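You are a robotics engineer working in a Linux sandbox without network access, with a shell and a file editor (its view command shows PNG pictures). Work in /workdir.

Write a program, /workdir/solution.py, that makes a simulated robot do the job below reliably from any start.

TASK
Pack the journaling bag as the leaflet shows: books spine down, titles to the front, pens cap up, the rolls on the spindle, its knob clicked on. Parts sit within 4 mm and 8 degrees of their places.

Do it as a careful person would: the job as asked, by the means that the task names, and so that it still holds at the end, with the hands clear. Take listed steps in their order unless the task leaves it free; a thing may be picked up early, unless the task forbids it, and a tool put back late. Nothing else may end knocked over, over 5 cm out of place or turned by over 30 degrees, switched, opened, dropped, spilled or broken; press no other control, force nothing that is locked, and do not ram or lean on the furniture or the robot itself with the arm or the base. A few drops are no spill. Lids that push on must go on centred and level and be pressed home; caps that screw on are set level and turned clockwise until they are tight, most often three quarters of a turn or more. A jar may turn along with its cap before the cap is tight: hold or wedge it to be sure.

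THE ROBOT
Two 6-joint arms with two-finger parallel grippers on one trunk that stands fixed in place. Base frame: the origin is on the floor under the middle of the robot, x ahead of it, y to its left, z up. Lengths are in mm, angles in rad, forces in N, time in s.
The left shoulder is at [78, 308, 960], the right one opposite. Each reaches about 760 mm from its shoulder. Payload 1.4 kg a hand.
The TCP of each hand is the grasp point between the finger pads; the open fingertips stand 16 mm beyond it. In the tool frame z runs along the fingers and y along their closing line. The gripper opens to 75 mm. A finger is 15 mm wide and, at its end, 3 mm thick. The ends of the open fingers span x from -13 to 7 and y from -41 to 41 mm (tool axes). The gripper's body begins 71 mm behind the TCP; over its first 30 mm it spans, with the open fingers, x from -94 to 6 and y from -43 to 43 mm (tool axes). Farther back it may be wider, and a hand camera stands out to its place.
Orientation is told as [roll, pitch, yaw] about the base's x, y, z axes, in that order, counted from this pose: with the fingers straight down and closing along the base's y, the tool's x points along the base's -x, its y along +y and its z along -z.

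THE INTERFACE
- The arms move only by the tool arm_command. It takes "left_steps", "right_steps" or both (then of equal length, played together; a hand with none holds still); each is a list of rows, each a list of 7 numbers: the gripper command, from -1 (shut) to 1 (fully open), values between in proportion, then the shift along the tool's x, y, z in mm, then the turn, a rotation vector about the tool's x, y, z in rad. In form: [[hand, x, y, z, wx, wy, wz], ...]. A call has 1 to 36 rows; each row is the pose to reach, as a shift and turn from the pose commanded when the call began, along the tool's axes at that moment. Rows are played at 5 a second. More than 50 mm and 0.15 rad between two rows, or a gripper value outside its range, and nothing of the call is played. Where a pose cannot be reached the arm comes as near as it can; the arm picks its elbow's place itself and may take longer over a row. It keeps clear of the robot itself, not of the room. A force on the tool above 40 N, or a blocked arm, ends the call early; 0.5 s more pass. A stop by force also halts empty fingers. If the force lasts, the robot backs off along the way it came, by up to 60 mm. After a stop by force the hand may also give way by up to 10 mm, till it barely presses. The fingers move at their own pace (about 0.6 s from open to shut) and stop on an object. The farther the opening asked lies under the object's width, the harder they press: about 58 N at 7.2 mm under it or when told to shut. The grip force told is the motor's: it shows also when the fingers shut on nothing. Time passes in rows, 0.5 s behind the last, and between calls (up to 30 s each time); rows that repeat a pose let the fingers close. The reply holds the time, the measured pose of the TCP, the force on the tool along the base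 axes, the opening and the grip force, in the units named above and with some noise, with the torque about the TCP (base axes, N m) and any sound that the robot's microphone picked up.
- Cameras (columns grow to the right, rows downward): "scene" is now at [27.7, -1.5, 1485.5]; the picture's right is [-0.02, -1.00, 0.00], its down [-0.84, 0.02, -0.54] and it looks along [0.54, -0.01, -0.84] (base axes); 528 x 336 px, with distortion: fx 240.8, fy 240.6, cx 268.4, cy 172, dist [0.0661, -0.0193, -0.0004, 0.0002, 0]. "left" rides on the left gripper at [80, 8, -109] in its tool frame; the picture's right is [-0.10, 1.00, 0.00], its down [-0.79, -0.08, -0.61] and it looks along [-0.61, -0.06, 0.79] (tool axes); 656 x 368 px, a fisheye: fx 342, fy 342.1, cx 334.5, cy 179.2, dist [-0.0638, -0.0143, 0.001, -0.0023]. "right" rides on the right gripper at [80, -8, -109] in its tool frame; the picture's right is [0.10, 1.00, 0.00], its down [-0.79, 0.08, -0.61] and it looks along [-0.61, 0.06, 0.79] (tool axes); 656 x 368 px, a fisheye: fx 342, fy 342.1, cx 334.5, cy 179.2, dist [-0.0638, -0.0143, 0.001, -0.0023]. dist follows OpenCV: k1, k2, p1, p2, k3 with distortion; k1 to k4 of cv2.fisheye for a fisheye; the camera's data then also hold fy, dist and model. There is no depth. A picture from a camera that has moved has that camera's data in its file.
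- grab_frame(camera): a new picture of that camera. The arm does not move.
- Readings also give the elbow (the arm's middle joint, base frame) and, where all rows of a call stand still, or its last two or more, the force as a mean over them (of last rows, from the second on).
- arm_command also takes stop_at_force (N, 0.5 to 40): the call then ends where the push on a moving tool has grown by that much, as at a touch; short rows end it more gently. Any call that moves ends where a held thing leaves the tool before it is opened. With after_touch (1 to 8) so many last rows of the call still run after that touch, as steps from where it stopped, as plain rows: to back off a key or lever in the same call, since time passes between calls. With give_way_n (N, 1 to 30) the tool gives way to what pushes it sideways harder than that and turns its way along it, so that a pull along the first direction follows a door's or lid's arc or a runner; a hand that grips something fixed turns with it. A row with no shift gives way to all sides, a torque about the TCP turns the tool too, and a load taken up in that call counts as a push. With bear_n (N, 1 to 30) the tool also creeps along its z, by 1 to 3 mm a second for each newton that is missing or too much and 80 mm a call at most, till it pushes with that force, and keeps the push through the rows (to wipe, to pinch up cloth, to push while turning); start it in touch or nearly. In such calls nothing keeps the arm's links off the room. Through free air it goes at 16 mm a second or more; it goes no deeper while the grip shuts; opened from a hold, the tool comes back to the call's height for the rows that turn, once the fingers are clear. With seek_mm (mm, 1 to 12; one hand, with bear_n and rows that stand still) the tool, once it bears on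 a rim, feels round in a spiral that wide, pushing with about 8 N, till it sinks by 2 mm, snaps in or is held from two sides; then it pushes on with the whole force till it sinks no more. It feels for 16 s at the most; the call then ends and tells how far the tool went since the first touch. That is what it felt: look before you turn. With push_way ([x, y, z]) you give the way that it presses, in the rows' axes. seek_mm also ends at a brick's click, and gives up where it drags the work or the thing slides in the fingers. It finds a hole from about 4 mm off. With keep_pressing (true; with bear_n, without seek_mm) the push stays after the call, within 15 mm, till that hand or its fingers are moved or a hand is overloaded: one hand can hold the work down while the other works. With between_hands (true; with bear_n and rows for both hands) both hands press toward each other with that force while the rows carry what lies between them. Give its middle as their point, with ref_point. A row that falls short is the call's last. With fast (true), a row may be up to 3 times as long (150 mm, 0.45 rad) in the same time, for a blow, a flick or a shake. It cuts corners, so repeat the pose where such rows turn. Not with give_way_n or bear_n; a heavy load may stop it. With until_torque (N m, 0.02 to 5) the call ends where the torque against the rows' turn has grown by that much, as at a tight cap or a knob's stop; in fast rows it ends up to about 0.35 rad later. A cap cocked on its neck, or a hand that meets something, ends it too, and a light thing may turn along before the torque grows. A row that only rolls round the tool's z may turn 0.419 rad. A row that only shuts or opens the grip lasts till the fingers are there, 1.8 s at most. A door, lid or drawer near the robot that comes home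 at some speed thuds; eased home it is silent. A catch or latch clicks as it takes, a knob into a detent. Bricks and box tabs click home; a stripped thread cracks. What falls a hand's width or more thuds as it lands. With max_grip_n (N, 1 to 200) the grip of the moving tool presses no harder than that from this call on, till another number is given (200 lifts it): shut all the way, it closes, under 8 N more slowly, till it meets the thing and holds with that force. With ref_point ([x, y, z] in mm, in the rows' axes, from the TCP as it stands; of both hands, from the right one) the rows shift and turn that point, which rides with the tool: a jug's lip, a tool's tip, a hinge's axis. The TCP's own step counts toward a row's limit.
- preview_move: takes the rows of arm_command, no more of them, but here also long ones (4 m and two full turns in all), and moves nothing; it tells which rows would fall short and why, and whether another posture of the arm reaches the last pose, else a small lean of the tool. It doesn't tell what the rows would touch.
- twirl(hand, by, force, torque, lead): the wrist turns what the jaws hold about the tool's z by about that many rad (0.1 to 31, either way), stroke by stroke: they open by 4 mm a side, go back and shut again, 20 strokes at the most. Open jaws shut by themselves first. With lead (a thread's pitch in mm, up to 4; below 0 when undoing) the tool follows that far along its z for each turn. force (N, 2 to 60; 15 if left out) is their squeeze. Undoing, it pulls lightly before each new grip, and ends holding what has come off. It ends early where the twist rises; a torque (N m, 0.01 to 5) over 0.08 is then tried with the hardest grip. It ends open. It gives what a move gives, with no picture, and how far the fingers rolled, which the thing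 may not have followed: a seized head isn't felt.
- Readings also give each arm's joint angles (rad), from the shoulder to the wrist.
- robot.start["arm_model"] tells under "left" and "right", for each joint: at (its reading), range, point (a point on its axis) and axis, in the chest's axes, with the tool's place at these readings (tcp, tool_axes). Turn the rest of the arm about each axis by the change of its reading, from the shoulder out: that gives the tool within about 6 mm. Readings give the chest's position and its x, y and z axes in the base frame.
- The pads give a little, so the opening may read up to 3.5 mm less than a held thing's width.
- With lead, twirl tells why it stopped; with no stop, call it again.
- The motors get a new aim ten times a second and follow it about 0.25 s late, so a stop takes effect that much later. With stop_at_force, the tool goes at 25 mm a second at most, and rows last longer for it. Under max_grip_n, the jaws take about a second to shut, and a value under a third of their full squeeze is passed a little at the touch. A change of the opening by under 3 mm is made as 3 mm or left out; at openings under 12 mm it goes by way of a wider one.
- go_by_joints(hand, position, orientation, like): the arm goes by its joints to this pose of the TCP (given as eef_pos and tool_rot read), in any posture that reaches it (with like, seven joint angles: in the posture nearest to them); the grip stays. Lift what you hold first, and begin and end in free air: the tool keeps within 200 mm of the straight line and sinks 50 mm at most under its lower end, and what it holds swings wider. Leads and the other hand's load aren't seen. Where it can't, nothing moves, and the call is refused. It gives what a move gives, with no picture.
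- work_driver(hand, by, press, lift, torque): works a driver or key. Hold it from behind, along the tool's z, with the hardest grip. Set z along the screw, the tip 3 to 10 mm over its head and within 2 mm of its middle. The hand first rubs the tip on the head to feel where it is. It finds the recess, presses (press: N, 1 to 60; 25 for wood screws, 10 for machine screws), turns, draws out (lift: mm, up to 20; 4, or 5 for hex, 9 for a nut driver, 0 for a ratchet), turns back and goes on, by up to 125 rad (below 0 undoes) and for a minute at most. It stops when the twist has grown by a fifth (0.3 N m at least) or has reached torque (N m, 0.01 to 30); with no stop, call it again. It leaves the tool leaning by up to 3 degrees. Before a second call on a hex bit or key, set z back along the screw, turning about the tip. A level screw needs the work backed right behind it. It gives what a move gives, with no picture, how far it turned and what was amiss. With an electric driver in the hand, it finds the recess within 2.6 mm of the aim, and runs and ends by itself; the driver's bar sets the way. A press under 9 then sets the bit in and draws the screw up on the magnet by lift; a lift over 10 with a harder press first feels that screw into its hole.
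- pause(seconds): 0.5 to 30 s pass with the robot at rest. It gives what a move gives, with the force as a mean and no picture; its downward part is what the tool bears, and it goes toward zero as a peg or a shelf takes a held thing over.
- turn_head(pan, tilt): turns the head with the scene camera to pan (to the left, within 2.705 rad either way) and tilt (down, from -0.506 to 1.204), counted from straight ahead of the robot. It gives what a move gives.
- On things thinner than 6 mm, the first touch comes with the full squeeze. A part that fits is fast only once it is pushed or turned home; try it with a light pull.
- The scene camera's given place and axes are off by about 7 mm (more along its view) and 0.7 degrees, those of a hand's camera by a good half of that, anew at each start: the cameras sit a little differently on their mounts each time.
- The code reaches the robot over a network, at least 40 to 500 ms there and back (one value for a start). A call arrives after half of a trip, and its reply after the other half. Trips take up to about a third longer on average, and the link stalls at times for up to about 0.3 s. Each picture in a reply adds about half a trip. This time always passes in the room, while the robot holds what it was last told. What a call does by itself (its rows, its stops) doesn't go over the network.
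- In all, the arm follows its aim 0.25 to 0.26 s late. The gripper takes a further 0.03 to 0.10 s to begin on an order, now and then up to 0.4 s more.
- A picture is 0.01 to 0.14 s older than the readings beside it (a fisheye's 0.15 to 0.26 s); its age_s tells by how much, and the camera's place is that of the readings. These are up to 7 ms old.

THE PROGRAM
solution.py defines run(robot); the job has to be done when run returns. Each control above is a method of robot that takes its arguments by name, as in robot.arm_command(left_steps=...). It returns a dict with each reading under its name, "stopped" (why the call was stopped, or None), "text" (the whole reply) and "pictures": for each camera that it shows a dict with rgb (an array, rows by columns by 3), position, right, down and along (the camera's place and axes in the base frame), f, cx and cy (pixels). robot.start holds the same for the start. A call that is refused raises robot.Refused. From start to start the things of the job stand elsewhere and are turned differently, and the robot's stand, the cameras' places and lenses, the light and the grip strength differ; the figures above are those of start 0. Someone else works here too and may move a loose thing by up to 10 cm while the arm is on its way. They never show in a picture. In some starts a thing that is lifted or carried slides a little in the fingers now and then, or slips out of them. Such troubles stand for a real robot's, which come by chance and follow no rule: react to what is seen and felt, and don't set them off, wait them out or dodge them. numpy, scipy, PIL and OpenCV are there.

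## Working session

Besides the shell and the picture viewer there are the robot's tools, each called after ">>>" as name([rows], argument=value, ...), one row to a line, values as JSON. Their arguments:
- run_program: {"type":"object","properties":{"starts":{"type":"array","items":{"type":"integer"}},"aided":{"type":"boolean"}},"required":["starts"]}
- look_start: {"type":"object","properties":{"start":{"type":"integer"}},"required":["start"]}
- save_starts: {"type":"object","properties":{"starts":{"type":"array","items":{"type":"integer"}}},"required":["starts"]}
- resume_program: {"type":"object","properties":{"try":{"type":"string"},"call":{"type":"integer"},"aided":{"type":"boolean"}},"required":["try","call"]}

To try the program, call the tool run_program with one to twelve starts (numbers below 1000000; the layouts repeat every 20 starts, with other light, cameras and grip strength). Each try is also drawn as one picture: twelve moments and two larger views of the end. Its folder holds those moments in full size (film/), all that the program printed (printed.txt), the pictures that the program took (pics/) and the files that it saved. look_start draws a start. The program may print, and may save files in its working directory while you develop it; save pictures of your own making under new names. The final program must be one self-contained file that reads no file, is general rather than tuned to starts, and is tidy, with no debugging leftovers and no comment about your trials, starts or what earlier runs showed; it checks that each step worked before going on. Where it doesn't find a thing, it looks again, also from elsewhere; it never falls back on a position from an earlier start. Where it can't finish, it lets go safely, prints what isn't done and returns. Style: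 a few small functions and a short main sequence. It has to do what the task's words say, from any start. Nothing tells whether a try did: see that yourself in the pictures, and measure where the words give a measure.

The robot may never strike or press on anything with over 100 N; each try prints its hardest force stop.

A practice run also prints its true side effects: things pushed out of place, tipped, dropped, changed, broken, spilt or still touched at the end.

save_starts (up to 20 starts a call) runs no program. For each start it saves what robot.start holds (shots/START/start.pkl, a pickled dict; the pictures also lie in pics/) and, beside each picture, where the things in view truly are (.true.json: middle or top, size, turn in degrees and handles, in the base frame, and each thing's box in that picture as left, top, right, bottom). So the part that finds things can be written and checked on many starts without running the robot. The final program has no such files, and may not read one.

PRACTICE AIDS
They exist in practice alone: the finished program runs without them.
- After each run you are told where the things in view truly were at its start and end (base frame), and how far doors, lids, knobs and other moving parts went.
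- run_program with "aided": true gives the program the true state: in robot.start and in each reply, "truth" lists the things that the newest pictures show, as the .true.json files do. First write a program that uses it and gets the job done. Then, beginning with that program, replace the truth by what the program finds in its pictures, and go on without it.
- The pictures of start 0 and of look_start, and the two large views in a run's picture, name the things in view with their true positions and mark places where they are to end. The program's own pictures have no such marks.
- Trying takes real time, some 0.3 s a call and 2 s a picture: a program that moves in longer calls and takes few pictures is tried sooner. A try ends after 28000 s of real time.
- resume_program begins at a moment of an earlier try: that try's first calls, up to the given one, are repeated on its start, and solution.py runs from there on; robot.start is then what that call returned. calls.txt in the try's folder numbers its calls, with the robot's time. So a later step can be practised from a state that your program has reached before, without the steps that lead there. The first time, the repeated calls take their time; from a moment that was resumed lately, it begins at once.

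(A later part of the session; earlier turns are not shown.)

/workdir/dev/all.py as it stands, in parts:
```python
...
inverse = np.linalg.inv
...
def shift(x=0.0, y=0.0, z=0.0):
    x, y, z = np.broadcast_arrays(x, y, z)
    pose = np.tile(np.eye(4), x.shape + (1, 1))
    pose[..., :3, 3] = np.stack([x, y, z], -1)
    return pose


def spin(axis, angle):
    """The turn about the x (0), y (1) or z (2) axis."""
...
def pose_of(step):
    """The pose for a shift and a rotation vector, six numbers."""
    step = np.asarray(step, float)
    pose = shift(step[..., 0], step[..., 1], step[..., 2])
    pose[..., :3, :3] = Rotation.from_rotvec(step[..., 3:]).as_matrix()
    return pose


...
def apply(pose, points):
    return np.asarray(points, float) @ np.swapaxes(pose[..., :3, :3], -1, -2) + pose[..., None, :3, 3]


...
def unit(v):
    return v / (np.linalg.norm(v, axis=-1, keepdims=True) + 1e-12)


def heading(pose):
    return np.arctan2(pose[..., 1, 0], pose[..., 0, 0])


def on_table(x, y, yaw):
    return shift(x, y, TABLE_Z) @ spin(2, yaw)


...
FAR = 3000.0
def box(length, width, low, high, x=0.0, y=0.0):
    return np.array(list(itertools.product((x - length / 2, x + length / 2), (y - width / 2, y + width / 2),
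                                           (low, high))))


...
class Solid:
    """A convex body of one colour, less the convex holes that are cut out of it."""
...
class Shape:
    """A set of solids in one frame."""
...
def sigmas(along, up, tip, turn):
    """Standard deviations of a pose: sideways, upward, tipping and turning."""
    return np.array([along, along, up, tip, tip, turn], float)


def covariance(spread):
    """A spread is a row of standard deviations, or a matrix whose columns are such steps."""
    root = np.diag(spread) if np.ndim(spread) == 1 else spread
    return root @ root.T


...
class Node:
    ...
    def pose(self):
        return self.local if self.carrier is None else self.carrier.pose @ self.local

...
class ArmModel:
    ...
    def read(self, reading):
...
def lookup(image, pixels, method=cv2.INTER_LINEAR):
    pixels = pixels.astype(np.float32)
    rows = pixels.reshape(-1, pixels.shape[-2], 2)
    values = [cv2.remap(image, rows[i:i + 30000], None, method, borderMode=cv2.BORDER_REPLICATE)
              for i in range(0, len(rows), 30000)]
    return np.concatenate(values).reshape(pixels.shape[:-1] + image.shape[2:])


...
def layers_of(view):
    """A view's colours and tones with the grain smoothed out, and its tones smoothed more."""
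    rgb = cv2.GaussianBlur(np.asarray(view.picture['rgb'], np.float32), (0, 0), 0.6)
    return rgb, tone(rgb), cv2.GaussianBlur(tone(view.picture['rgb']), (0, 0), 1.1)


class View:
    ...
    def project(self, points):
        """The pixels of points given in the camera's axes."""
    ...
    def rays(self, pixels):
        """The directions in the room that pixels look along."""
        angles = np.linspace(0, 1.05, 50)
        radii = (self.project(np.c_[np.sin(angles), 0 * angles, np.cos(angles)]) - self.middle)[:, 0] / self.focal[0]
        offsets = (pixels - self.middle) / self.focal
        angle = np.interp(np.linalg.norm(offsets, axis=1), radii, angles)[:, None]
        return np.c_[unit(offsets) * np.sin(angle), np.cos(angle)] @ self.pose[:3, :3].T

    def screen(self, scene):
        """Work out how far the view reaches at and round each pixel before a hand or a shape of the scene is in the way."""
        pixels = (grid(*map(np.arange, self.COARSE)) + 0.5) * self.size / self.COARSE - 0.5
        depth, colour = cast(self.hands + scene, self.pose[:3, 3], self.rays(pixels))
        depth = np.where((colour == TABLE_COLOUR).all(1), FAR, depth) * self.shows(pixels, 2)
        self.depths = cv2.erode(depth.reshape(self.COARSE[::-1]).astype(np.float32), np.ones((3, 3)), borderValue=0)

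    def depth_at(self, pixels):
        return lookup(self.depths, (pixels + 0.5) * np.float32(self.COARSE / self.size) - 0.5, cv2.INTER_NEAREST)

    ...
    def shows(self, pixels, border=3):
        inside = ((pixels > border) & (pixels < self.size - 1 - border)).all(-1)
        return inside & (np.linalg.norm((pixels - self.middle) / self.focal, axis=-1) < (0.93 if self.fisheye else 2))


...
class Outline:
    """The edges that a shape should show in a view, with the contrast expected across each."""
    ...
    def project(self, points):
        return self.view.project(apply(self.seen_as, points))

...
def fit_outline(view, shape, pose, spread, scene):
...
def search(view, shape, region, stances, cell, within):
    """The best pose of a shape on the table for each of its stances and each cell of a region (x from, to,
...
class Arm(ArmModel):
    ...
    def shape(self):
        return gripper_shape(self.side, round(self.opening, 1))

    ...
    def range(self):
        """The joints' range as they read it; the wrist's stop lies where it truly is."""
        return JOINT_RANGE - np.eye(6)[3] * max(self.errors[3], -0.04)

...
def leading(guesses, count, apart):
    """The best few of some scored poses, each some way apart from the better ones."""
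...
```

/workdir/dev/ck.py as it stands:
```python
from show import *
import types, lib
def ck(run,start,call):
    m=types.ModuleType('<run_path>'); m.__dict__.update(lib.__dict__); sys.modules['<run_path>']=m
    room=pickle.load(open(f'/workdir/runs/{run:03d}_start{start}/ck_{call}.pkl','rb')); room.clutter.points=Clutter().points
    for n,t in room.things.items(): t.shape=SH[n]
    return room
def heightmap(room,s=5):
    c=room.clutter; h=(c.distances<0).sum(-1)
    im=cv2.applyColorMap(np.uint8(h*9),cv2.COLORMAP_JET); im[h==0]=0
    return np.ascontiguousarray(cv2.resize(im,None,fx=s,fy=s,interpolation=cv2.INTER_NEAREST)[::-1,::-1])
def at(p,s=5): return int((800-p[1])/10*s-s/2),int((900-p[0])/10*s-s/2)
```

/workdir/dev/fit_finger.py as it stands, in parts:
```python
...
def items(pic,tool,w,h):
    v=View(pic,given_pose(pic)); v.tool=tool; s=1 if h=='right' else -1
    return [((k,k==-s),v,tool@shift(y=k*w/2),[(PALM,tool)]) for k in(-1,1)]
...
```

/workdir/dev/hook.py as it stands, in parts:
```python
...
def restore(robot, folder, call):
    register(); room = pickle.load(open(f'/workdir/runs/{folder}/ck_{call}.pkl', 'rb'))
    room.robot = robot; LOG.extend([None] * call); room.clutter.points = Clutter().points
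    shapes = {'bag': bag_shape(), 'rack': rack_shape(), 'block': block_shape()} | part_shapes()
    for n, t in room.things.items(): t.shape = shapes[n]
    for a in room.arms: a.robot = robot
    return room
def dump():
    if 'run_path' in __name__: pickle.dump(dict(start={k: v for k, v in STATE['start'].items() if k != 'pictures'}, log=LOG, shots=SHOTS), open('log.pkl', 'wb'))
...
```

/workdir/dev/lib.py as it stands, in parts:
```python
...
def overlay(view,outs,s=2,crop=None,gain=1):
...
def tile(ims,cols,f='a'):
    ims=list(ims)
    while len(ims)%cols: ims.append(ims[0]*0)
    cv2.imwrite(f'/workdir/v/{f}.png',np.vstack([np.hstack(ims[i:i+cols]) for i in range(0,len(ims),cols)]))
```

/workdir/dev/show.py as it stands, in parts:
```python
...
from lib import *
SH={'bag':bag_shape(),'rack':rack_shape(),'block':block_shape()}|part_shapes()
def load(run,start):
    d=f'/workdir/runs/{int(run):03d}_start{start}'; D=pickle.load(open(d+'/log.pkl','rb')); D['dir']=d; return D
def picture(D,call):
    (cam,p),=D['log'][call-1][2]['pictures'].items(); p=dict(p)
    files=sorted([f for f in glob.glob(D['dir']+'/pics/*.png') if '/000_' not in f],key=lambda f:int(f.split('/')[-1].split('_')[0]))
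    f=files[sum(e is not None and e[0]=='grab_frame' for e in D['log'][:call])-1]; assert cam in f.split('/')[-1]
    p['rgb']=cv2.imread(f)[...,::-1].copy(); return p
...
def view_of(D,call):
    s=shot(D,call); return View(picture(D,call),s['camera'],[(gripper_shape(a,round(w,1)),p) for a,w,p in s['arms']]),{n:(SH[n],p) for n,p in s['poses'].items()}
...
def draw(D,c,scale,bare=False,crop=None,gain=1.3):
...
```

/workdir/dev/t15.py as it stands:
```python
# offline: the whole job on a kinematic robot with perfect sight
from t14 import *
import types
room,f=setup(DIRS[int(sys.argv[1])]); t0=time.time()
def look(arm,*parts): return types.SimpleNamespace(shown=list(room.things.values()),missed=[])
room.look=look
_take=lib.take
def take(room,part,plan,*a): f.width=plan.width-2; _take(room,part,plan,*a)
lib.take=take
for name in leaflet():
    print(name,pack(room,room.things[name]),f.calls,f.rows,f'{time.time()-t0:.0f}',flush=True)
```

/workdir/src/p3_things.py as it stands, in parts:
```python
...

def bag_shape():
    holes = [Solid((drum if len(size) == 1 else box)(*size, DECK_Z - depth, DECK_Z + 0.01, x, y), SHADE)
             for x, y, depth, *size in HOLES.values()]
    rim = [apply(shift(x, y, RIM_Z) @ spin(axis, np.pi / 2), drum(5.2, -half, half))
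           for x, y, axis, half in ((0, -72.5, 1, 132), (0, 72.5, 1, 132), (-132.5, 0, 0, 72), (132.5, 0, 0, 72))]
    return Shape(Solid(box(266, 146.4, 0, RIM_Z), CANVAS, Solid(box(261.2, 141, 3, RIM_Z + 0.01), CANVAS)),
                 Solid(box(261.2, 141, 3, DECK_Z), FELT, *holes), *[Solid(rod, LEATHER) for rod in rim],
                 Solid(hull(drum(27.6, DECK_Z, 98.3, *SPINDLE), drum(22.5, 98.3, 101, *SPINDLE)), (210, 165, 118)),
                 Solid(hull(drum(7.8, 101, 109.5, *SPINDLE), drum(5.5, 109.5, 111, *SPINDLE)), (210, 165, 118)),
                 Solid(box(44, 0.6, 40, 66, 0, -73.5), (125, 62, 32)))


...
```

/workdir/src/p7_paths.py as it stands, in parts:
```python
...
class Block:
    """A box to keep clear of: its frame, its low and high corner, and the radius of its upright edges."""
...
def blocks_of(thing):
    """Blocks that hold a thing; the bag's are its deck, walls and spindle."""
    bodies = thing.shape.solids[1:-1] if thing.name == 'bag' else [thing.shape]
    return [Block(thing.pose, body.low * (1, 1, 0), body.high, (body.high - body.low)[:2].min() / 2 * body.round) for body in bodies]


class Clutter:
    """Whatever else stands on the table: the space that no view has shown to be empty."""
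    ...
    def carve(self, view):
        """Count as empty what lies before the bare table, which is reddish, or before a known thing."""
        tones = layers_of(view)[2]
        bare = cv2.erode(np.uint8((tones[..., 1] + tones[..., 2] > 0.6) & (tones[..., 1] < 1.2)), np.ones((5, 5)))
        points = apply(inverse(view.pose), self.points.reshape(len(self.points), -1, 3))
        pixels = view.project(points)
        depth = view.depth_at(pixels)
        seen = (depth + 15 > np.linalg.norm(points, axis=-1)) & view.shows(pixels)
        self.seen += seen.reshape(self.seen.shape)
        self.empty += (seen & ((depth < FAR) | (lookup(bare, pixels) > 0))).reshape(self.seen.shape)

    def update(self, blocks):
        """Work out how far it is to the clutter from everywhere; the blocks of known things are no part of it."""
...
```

View /workdir/v/a.png

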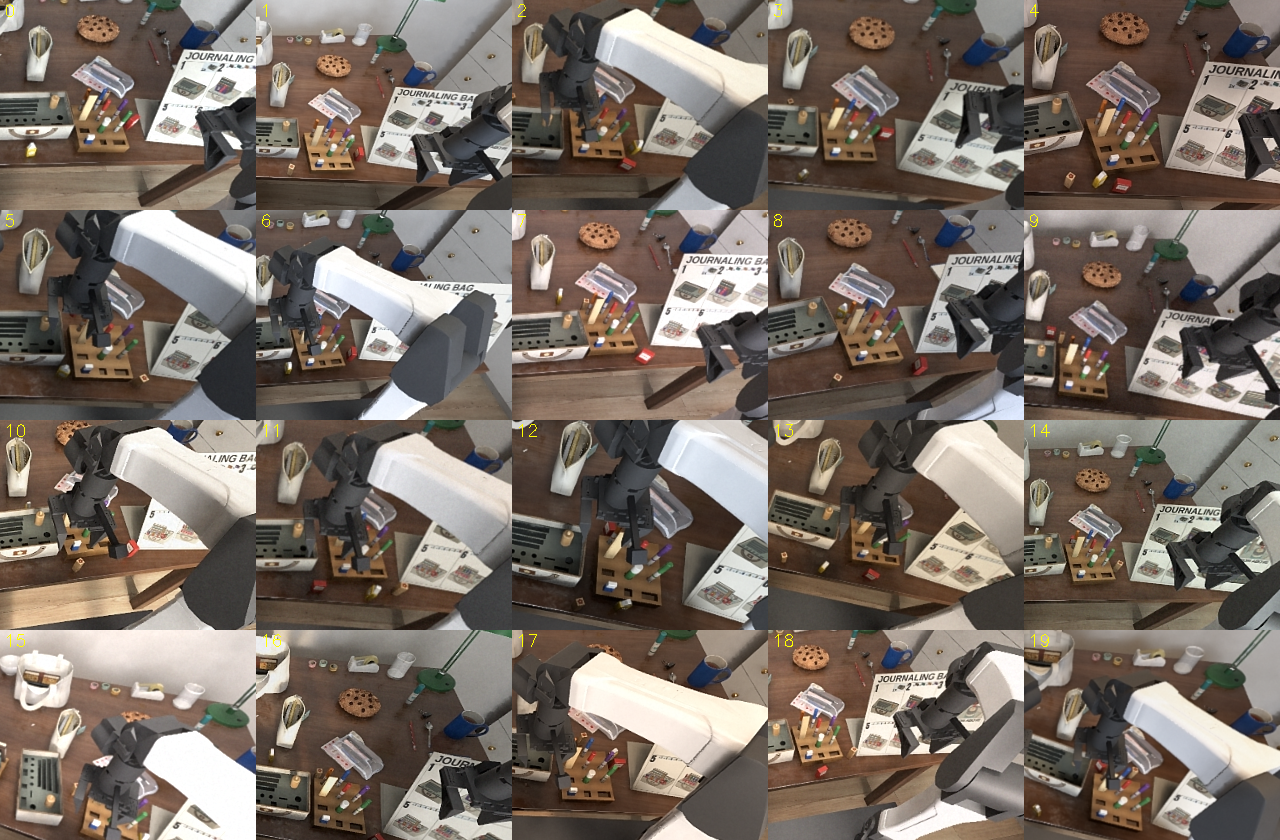

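```bash
cd /workdir/dev; export OMP_NUM_THREADS=1 OPENBLAS_NUM_THREADS=1; cat ../shots/*/pics/*.true.json | grep -o '"name": "[^"]*"' | sort | uniq -c | sort -rn | tail -12; cat > x.py <<'E'
from ck import *
ims=[]; D=load(17,44); out=[]
for s in D['shots']:
    c=s['call']
    if c>204: break
    v,sc=view_of(D,c); P=apply(inverse(v.pose),[(386,-387,752),(533,-407,1000),(336,-786,752),(483,-800,1000)]); ok=v.shows(v.project(P),5)
    if ok.sum()>=2: out.append((c,ok.astype(int)))
print(out)
tile([draw(D,c,1,True,None,1) if c>10 else cv2.resize(draw(D,c,1,True,None,1),(656,368)) for c,_ in out[1:7]],2)
E
rm -f ../v/a.png; python x.py
```

```text
    300 "name": "felt pen"
     60 "name": "travel journal"
     60 "name": "ticket album"
     60 "name": "small ink pad"
     60 "name": "sleeved eraser"
     60 "name": "sketchbook"
     60 "name": "short ruler"
     60 "name": "pocket diary"
     60 "name": "peg stamp"
     60 "name": "paste stick"
     60 "name": "journaling bag"
     60 "name": "correction roller"
[(6, array([1, 1, 1, 0])), (10, array([1, 0, 1, 0])), (12, array([1, 1, 1, 1])), (20, array([1, 0, 1, 0])), (41, array([1, 1, 0, 0])), (45, array([1, 1, 0, 0])), (51, array([1, 1, 0, 0])), (62, array([1, 0, 1, 1])), (64, array([1, 0, 1, 0])), (66, array([1, 0, 1, 0])), (69, array([1, 0, 1, 0])), (71, array([1, 0, 1, 0])), (73, array([1, 0, 1, 0])), (80, array([1, 0, 1, 0])), (82, array([1, 1, 1, 1])), (84, array([1, 0, 1, 0])), (87, array([1, 0, 1, 1])), (89, array([1, 1, 1, 1])), (91, array([1, 0, 1, 1])), (97, array([1, 0, 1, 1])), (104, array([1, 1, 1, 1])), (106, array([1, 1, 1, 1])), (108, array([1, 0, 1, 0])), (111, array([1, 0, 1, 1])), (113, array([1, 1, 1, 1])), (115, array([1, 0, 1, 1])), (122, array([1, 1, 1, 1])), (124, array([1, 1, 1, 1])), (126, array([1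, 1, 1, 1])), (129, array([1, 1, 1, 1])), (131, array([1, 1, 1, 1])), (133, array([1, 1, 1, 1])), (140, array([1, 1, 1, 1])), (142, array([1, 1, 0, 1])), (144, array([1, 1, 0, 1])), (147, array([1, 1, 0, 1])), (160, array([1, 1, 1, 1])), (162, array([1, 1, 1, 1])), (165, array([1, 1, 1, 1])), (198, array([1, 1, 0, 0]))]
```

View /workdir/v/a.png

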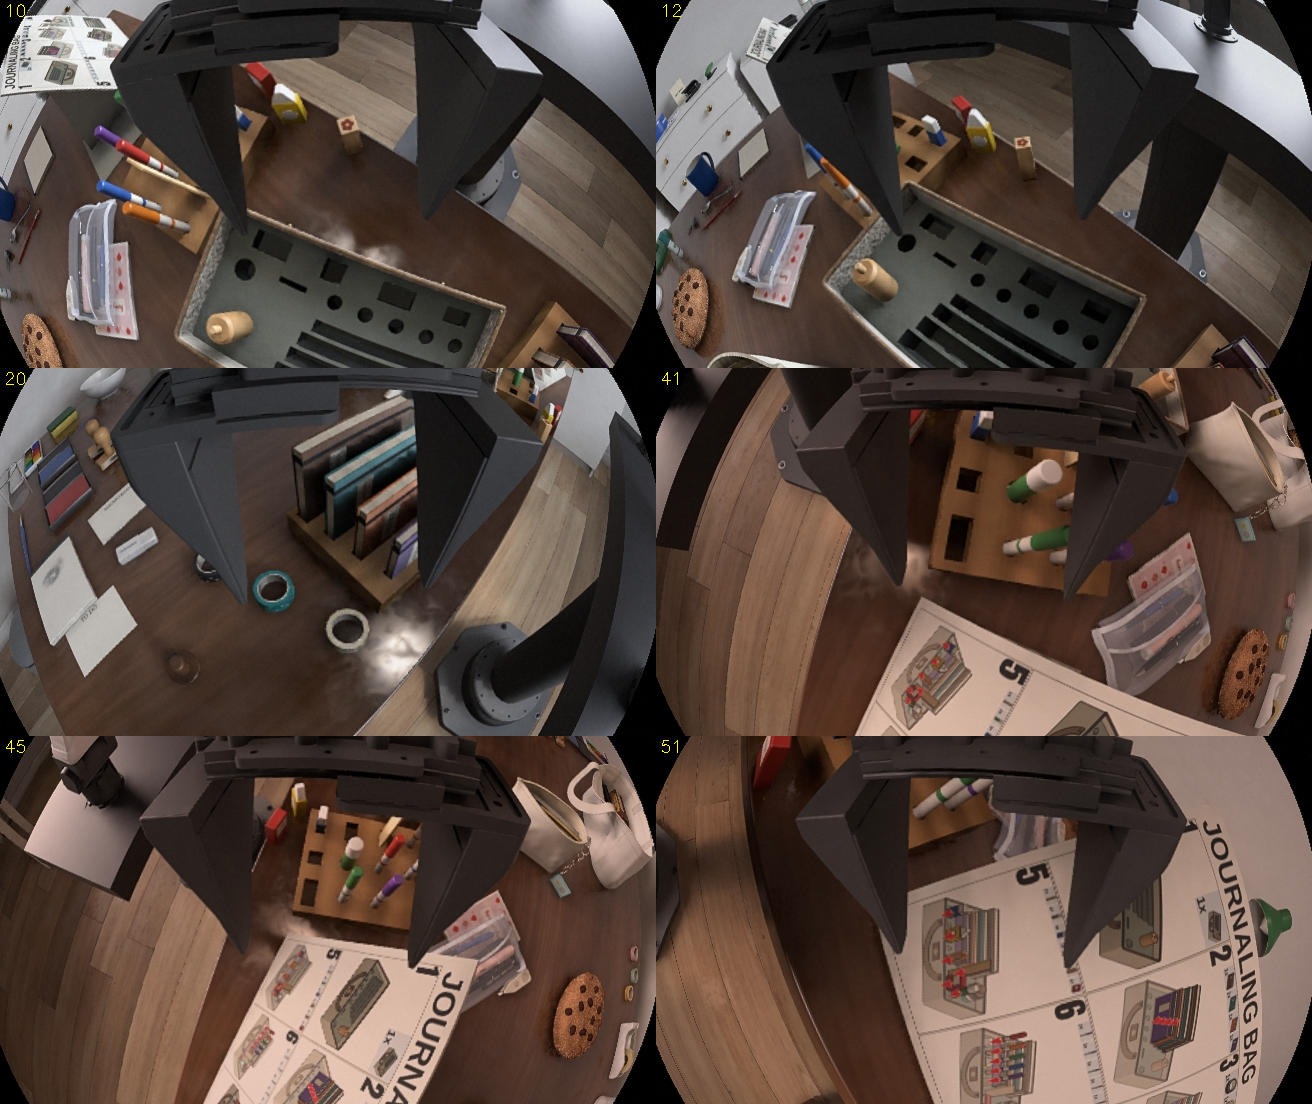

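```bash
cd /workdir/dev; export OMP_NUM_THREADS=1 OPENBLAS_NUM_THREADS=1; cat > x.py <<'E'
from ck import *
D=load(17,44)
def ray(c,p):
    v,_=view_of(D,c); p=np.array([p],float)
    if v.fisheye: p=(655,367)-p
    return v.pose[:3,3],v.rays(p)[0]
def tri(obs):
    A=0;b=0;R=[ray(*o) for o in obs]
    for e,d in R: M=np.eye(3)-np.outer(d,d); A=A+M; b=b+M@e
    x=np.linalg.solve(A,b); print(x,[round(np.linalg.norm(np.cross(x-e,d)),1) for e,d in R]); return x
bl=tri([(45,(287,199)),(41,(265,230)),(6,(385,201))]); tl=tri([(45,(476,222)),(6,(416,113))])
print(np.linalg.norm(tl-bl),np.degrees(np.arcsin(unit(tl-bl)[2])))
ims=[]
for st in (41,42,45,46,47,49):
    D=load(17,st); ims.append(cv2.resize(picture(D,6)['rgb'][60:290,318:,::-1],None,fx=2,fy=2,interpolation=cv2.INTER_CUBIC))
tile(ims,3)
E
rm -f ../v/a.png; python x.py
```

```text
[ 392.26 -401.08  754.33] [np.float64(7.2), np.float64(7.6), np.float64(14.8)]
[ 532.27 -419.01 1024.88] [np.float64(6.0), np.float64(6.0)]
305.1580307628635 62.447478627291765
```

View /workdir/v/a.png

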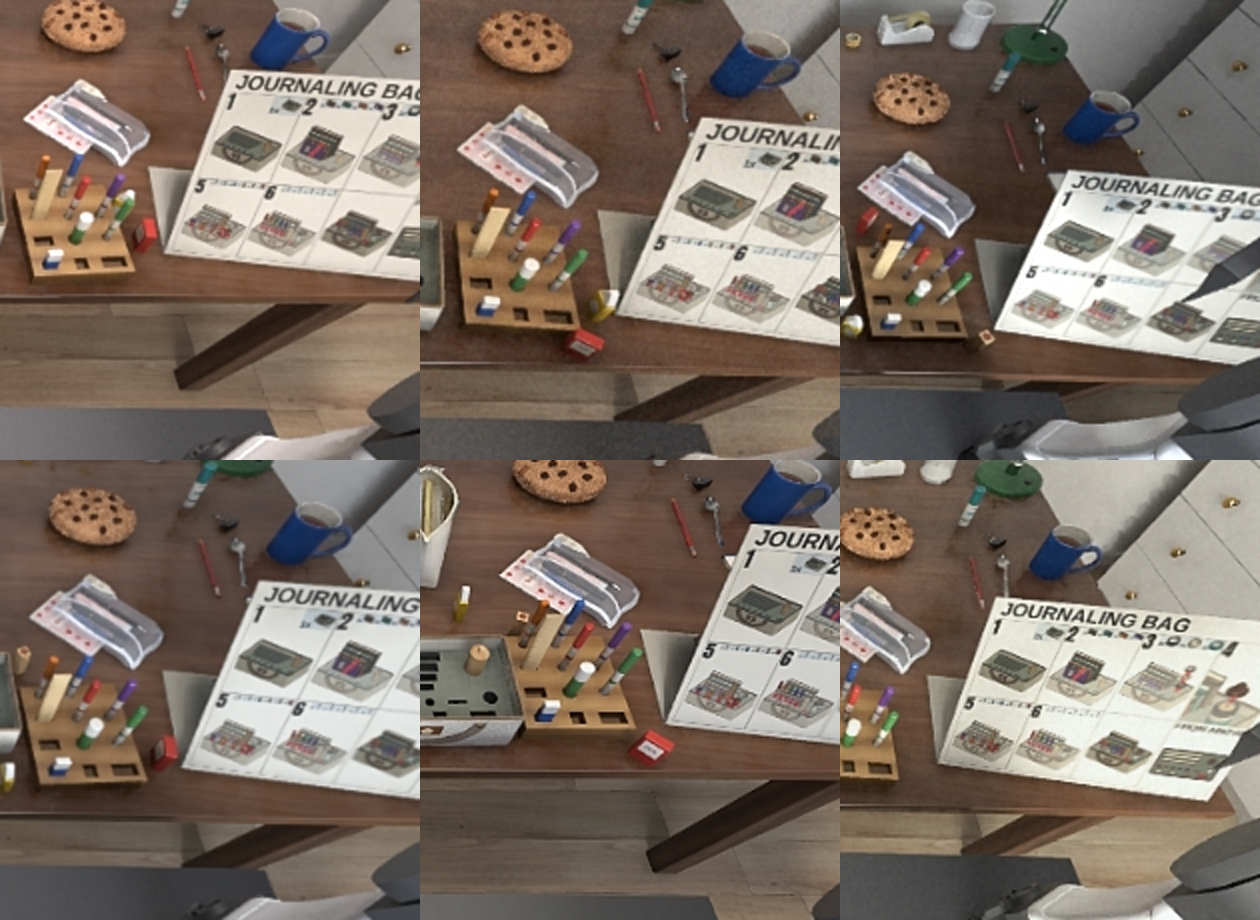

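```bash
cd /workdir/dev; export OMP_NUM_THREADS=1 OPENBLAS_NUM_THREADS=1; cat > s26.py <<'E'
from pf import *
import os
def make(p):
    board=apply(shift(0,0,p['z'])@spin(0,-p['lean']),box(p['W'],p['t'],0,p['H'],p['W']/2,p['t']/2))
    return Shape(Solid(board,(p['c'],p['c'],p['c']*.96)),Solid(box(p['W'],p['B'],0,p['b'],p['W']/2,p['B']/2),(p['g'],p['g']*.98,p['g']*.92)))
p=dict(W=420,H=300,lean=.48,t=3,z=3,B=180,b=2,c=300,g=150)
if __name__=='__main__':
  sh=make(p); C=[]
  for st in (41,42,44,45,46,47,49):
    D=load(17,st); v,sc=view_of(D,6); v.screen(list(sc.values())); t0=time.time()
    g=search(v,sh,(180,780,-650,650),spin(2,np.radians(np.arange(-132,-47,12))),220,FAR)
    fit,pose=max([(fit_outline(v,sh,q,covariance(sigmas(12,7,.012,.1)),list(sc.values())),q) for q in leading(g,6,0)],key=lambda e:e[0].quality)
    pose=pose@pose_of(fit.step); print(st,f'{fit.quality:.2f} {fit.length:.0f}',pose[:3,3],np.degrees(heading(pose)).round(),f'{time.time()-t0:.0f}s')
    pose=on_table(*pose[:2,3],heading(pose)); V=[]
    for s in D['shots']:
        if 20<s['call']<62:
            v,sc=view_of(D,s['call']); f=fit_outline(v,sh,pose,covariance(sigmas(10,3,.01,.04)),list(sc.values()))
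            if f.length>250: V.append((v,list(sc.values()),pose@pose_of(f.step))); print('   ',s['call'],f'{f.quality:.2f} {f.length:.0f}',f.step*(1,1,1,57,57,57))
    C.append((pose,V))
  pickle.dump(C,open('/tmp/leaf.pkl','wb'))
  tile([overlay(v,[Outline(v,sh,q,o,2000)],1) for pose,V in C[:3] for v,o,q in V[:2]],2)
E
rm -f ../v/a.png; python s26.py
```

```text
41 0.76 485 [ 440.81 -442.39  755.19] -98.0 1s
    41 0.63 473 [-2.17 -0.69 -3.55  0.25  0.39  0.29]
    44 0.76 291 [-0.56 -3.54  0.23 -0.91  0.03  0.13]
    48 0.80 622 [-0.4  -2.92  3.67 -0.42 -0.57  0.63]
42 0.77 456 [ 339.95 -437.37  753.9 ] -99.0 1s
    36 0.65 862 [ 1.52  5.82 -3.14  0.22  1.64  0.95]
    43 0.60 395 [10.6   6.53 -0.75 -0.84 -0.26  3.02]
44 0.75 517 [ 384.66 -406.46  754.37] -98.0 1s
    41 0.73 744 [-13.98  11.05  -0.04   0.35  -0.07   0.7 ]
    45 0.75 506 [-14.17  11.19   4.01  -1.59   0.26   0.68]
    51 0.36 833 [-15.18  13.18  -1.3   -0.96   0.12   0.78]
45 0.75 499 [ 264.78 -446.81  754.44] -99.0 1s
    41 0.81 659 [-5.05 14.66  1.64 -1.8   0.09 -0.14]
    48 0.61 404 [-3.68 25.42  2.74  0.01  0.13 -0.02]
46 0.78 471 [ 325.27 -438.78  759.31] -99.0 1s
    43 0.56 803 [-4.74 14.98 -3.44 -2.45 -1.05  1.69]
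47 0.74 381 [ 436.58 -535.19  757.15] -98.0 1s
    42 0.70 638 [ 4.95 10.11 -2.87 -0.07 -0.23  0.52]
    44 0.71 324 [ 4.8   7.04 -0.07 -1.08 -0.41 -0.07]
    50 0.80 624 [ 4.43  7.31  3.06 -1.23  0.58 -0.04]
49 0.74 571 [ 333.12 -347.09  750.71] -98.0 1s
    39 0.82 342 [-6.89 10.   -0.24  0.32  0.25  0.3 ]
    41 0.71 459 [-5.87  8.28  5.98 -1.3   0.52  0.22]
    48 0.15 394 [ 5.81 14.66 -4.59 -0.72  0.94  1.44]
```

View /workdir/v/a.png

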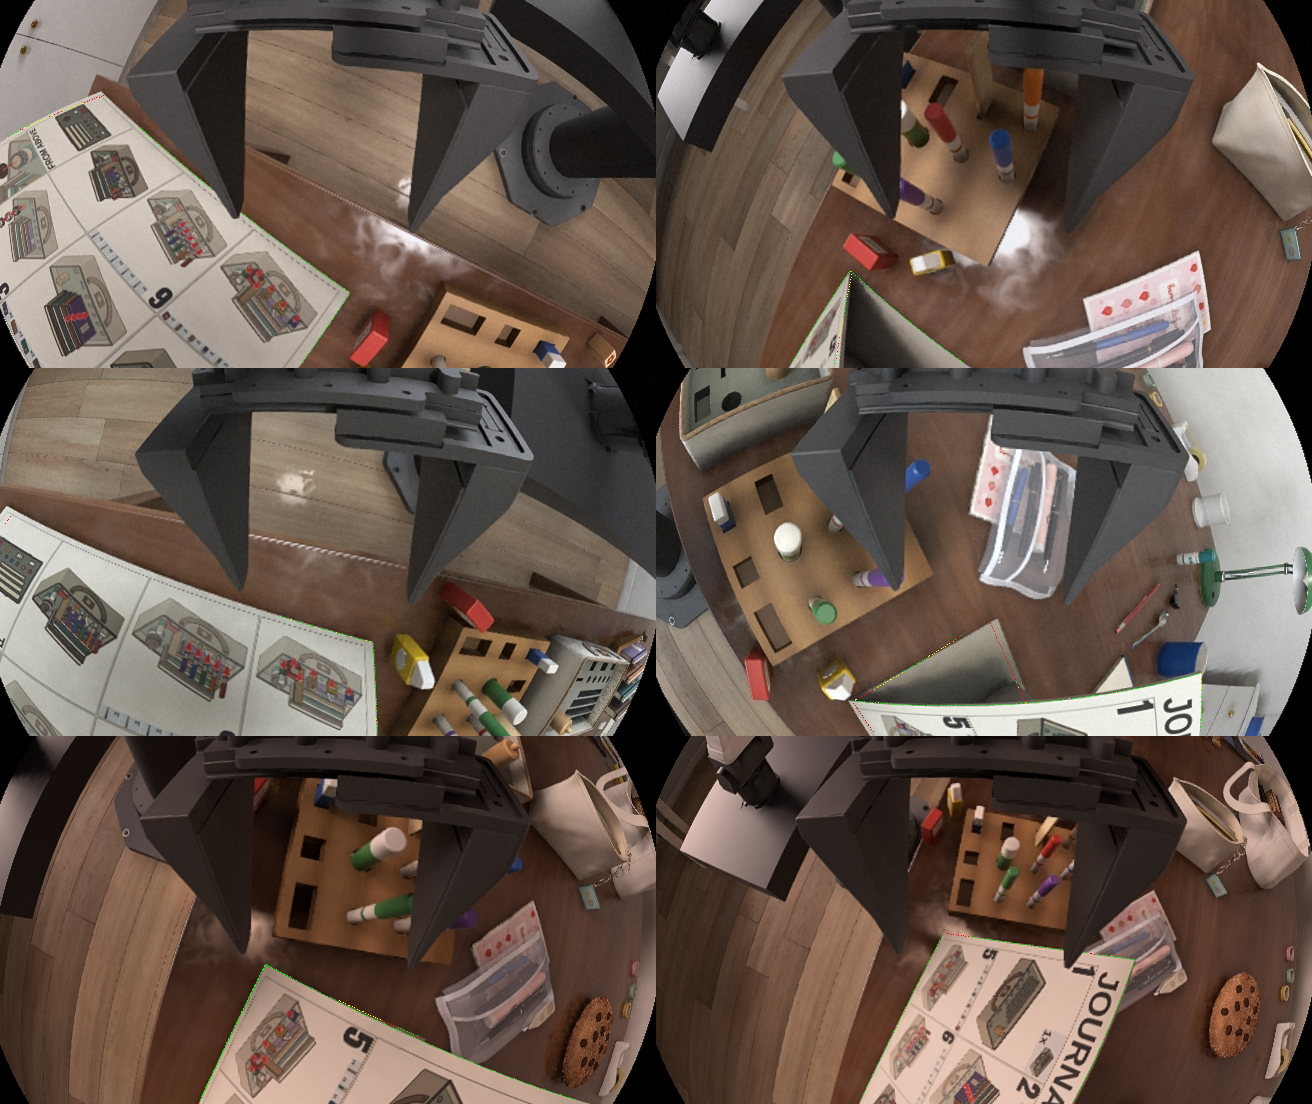

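```bash
cd /workdir/dev; export OMP_NUM_THREADS=1 OPENBLAS_NUM_THREADS=1; cat > x.py <<'E'
from s26 import *
C=[[v,o,on_table(*q[:2,3],heading(q))] for pose,V in pickle.load(open('/tmp/leaf.pkl','rb')) for v,o,q in V]
def score(p,upd=False):
    sh=make(p); Q=[]
    for c in C:
        lib.RANDOM=np.random.default_rng(1); f=fit_outline(c[0],sh,c[2],covariance(sigmas(4,.7,.002,.01)),c[1]); Q.append(f.quality)
        if upd: q=c[2]@pose_of(f.step); c[2]=on_table(*q[:2,3],heading(q))
    return np.mean(Q)
steps=dict(lean=.015,H=4,B=5,W=8,z=1.5,g=25)
for r in range(3):
    score(p,True); best=score(p); print('start',best)
    for k,st in steps.items():
        for sg in (1,-1):
            moved=False
            while True:
                q={**p,k:round(p[k]+sg*st/(r+1),3)}; s=score(q)
                if s>best+.001: best,p,moved=s,q,True
                else: break
            if moved: break
    print(f'{best:.3f}',p,flush=True)
E
time python x.py
```

```text
start 0.6119137159179189
0.748 {'W': 420, 'H': 300, 'lean': 0.525, 't': 3, 'z': 1.5, 'B': 195.0, 'b': 2, 'c': 300, 'g': 175.0}
start 0.7553177613872127
0.760 {'W': 424.0, 'H': 300, 'lean': 0.525, 't': 3, 'z': 1.5, 'B': 195.0, 'b': 2, 'c': 300, 'g': 175.0}
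start 0.7525360953215859
0.770 {'W': 424.0, 'H': 305.332, 'lean': 0.525, 't': 3, 'z': 1.0, 'B': 195.0, 'b': 2, 'c': 300, 'g': 175.0}
real	0m40.821s
user	0m41.438s
sys	0m4.034s
```

```bash
cd /workdir; cp -r src /tmp/src_017; python - <<'E'
import re
def sub(f,a,b):
    p=f'/workdir/src/{f}'; s=open(p).read(); assert s.count(a)==1,(f,a,s.count(a)); open(p,'w').write(s.replace(a,b))
sub('p7_paths.py','''        """Count as empty what lies before the bare table, which is reddish, or before a known thing."""
        tones = layers_of(view)[2]
        bare = cv2.erode(np.uint8((tones[..., 1] + tones[..., 2] > 0.6) & (tones[..., 1] < 1.2)), np.ones((5, 5)))
        points = apply(inverse(view.pose), self.points.reshape(len(self.points), -1, 3))
        pixels = view.project(points)
        depth = view.depth_at(pixels)
        seen = (depth + 15 > np.linalg.norm(points, axis=-1)) & view.shows(pixels)
        self.seen += seen.reshape(self.seen.shape)
''','''        """Count as empty what lies before a known thing or the bare table; clutter is paler or less red than that."""
        points = apply(inverse(view.pose), self.points.reshape(len(self.points), -1, 3))
        pixels, tones = view.project(points), layers_of(view)[2]
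        depth = view.depth_at(pixels)
        seen = (depth + 15 > np.linalg.norm(points, axis=-1)) & view.shows(pixels)
        table = lookup(tones, pixels)[:, ::self.seen.shape[2]][(seen & (depth == FAR))[:, ::self.seen.shape[2]]]
        if len(table) < 300:
            return
        paler, redder, yellower = np.moveaxis(tones - np.median(table, 0), -1, 0)
        bare = cv2.erode(np.uint8((redder + yellower > -0.3 + 0.6 * np.maximum(paler - 0.3, 0)) & (redder < 0.7)), np.ones((5, 5)))
        self.seen += seen.reshape(self.seen.shape)
''')
sub('p7_paths.py','''    """Blocks that hold a thing; the bag's are its deck, walls and spindle."""
''','''    """Blocks that hold a thing; the bag's are its deck, walls and spindle."""
    if thing.name == 'leaflet':
        return [Block(thing.pose @ pose, (0, 0, 0), size) for pose, size, _ in LEAFLET]
''')
sub('p3_things.py','''

def bag_shape():''','''
# The leaflet's board and foot, from their left front corner: pose, size and colour
LEAFLET = [(shift(z=1) @ spin(0, -np.pi / 6), (424, 3, 305), (300, 300, 288)), (np.eye(4), (424, 195, 2), (175, 172, 161))]


def leaflet_shape():
    return Shape(*[Solid(apply(pose, box(x, y, 0, z, x / 2, y / 2)), colour) for pose, (x, y, z), colour in LEAFLET])


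def bag_shape():''')
E
sed -i 's/\bleaflet()/places()/g' src/*.py dev/hook.py dev/e5.py dev/t14.py dev/t15.py; grep -n "places\b" src/*.py | head -20
cd dev; sed -i "s/SH={'bag':bag_shape(),/SH={'leaflet':leaflet_shape(),'bag':bag_shape(),/" show.py; sed -i "s/shapes = {'bag': bag_shape(),/shapes = {'leaflet': leaflet_shape(), 'bag': bag_shape(),/" hook.py
export OMP_NUM_THREADS=1 OPENBLAS_NUM_THREADS=1; cat > x.py <<'E'
from ck import *
ims=[]
for st in (44,41,47,42,45,46,49):
    D=load(17,st); c=Clutter(); bl=None
    for s in D['shots']:
        if s['call']>55: break
        v,sc=view_of(D,s['call']); v.screen(list(sc.values())); c.carve(v)
    T=[types.SimpleNamespace(name=n,shape=x[0],pose=x[1]) for n,x in sc.items()]
    c.update([b for t in T for b in blocks_of(t)])
    im=heightmap(types.SimpleNamespace(clutter=c),4); cv2.putText(im,str(st),(4,16),0,.55,(255,255,255),1)
    for t in T: cv2.circle(im,at(t.pose[:2,3],4),2,(255,255,255),-1)
    ims.append(cv2.copyMakeBorder(im,0,2,0,2,0,value=(255,255,255)))
tile(ims,2)
E
rm -f ../v/a.png; python x.py
```

```text
src/p1_geometry.py:4:pictures, and one Kalman filter keeps the places of the things together with the errors of the
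src/p3_things.py:116:def places():
src/p3_things.py:117:    """The parts' places, in the order of the leaflet's steps."""
src/p3_things.py:131:    return {name: Place(carrier, shift(x, y, top - depth), depth, places()[name].turns)
src/p8_room.py:211:            stances = spin(2, np.arange(0, 2 * np.pi / places()[part.name].turns - 0.01, np.pi / 4))
src/p8_room.py:255:        place = places()[part.name]
src/p9_job.py:27:    return rate_holds(arm, grips_for(part.shape), turned(pose, places()[part.name].turns), room.obstacles(part), depth, 12)
src/p9_job.py:42:    turns = places()[part.name].turns
src/p9_job.py:234:    place = places()[part.name]
src/p9_job.py:277:                plan = plan_move(room, part, places()[part.name])
src/p9_job.py:289:    for name in places():
```

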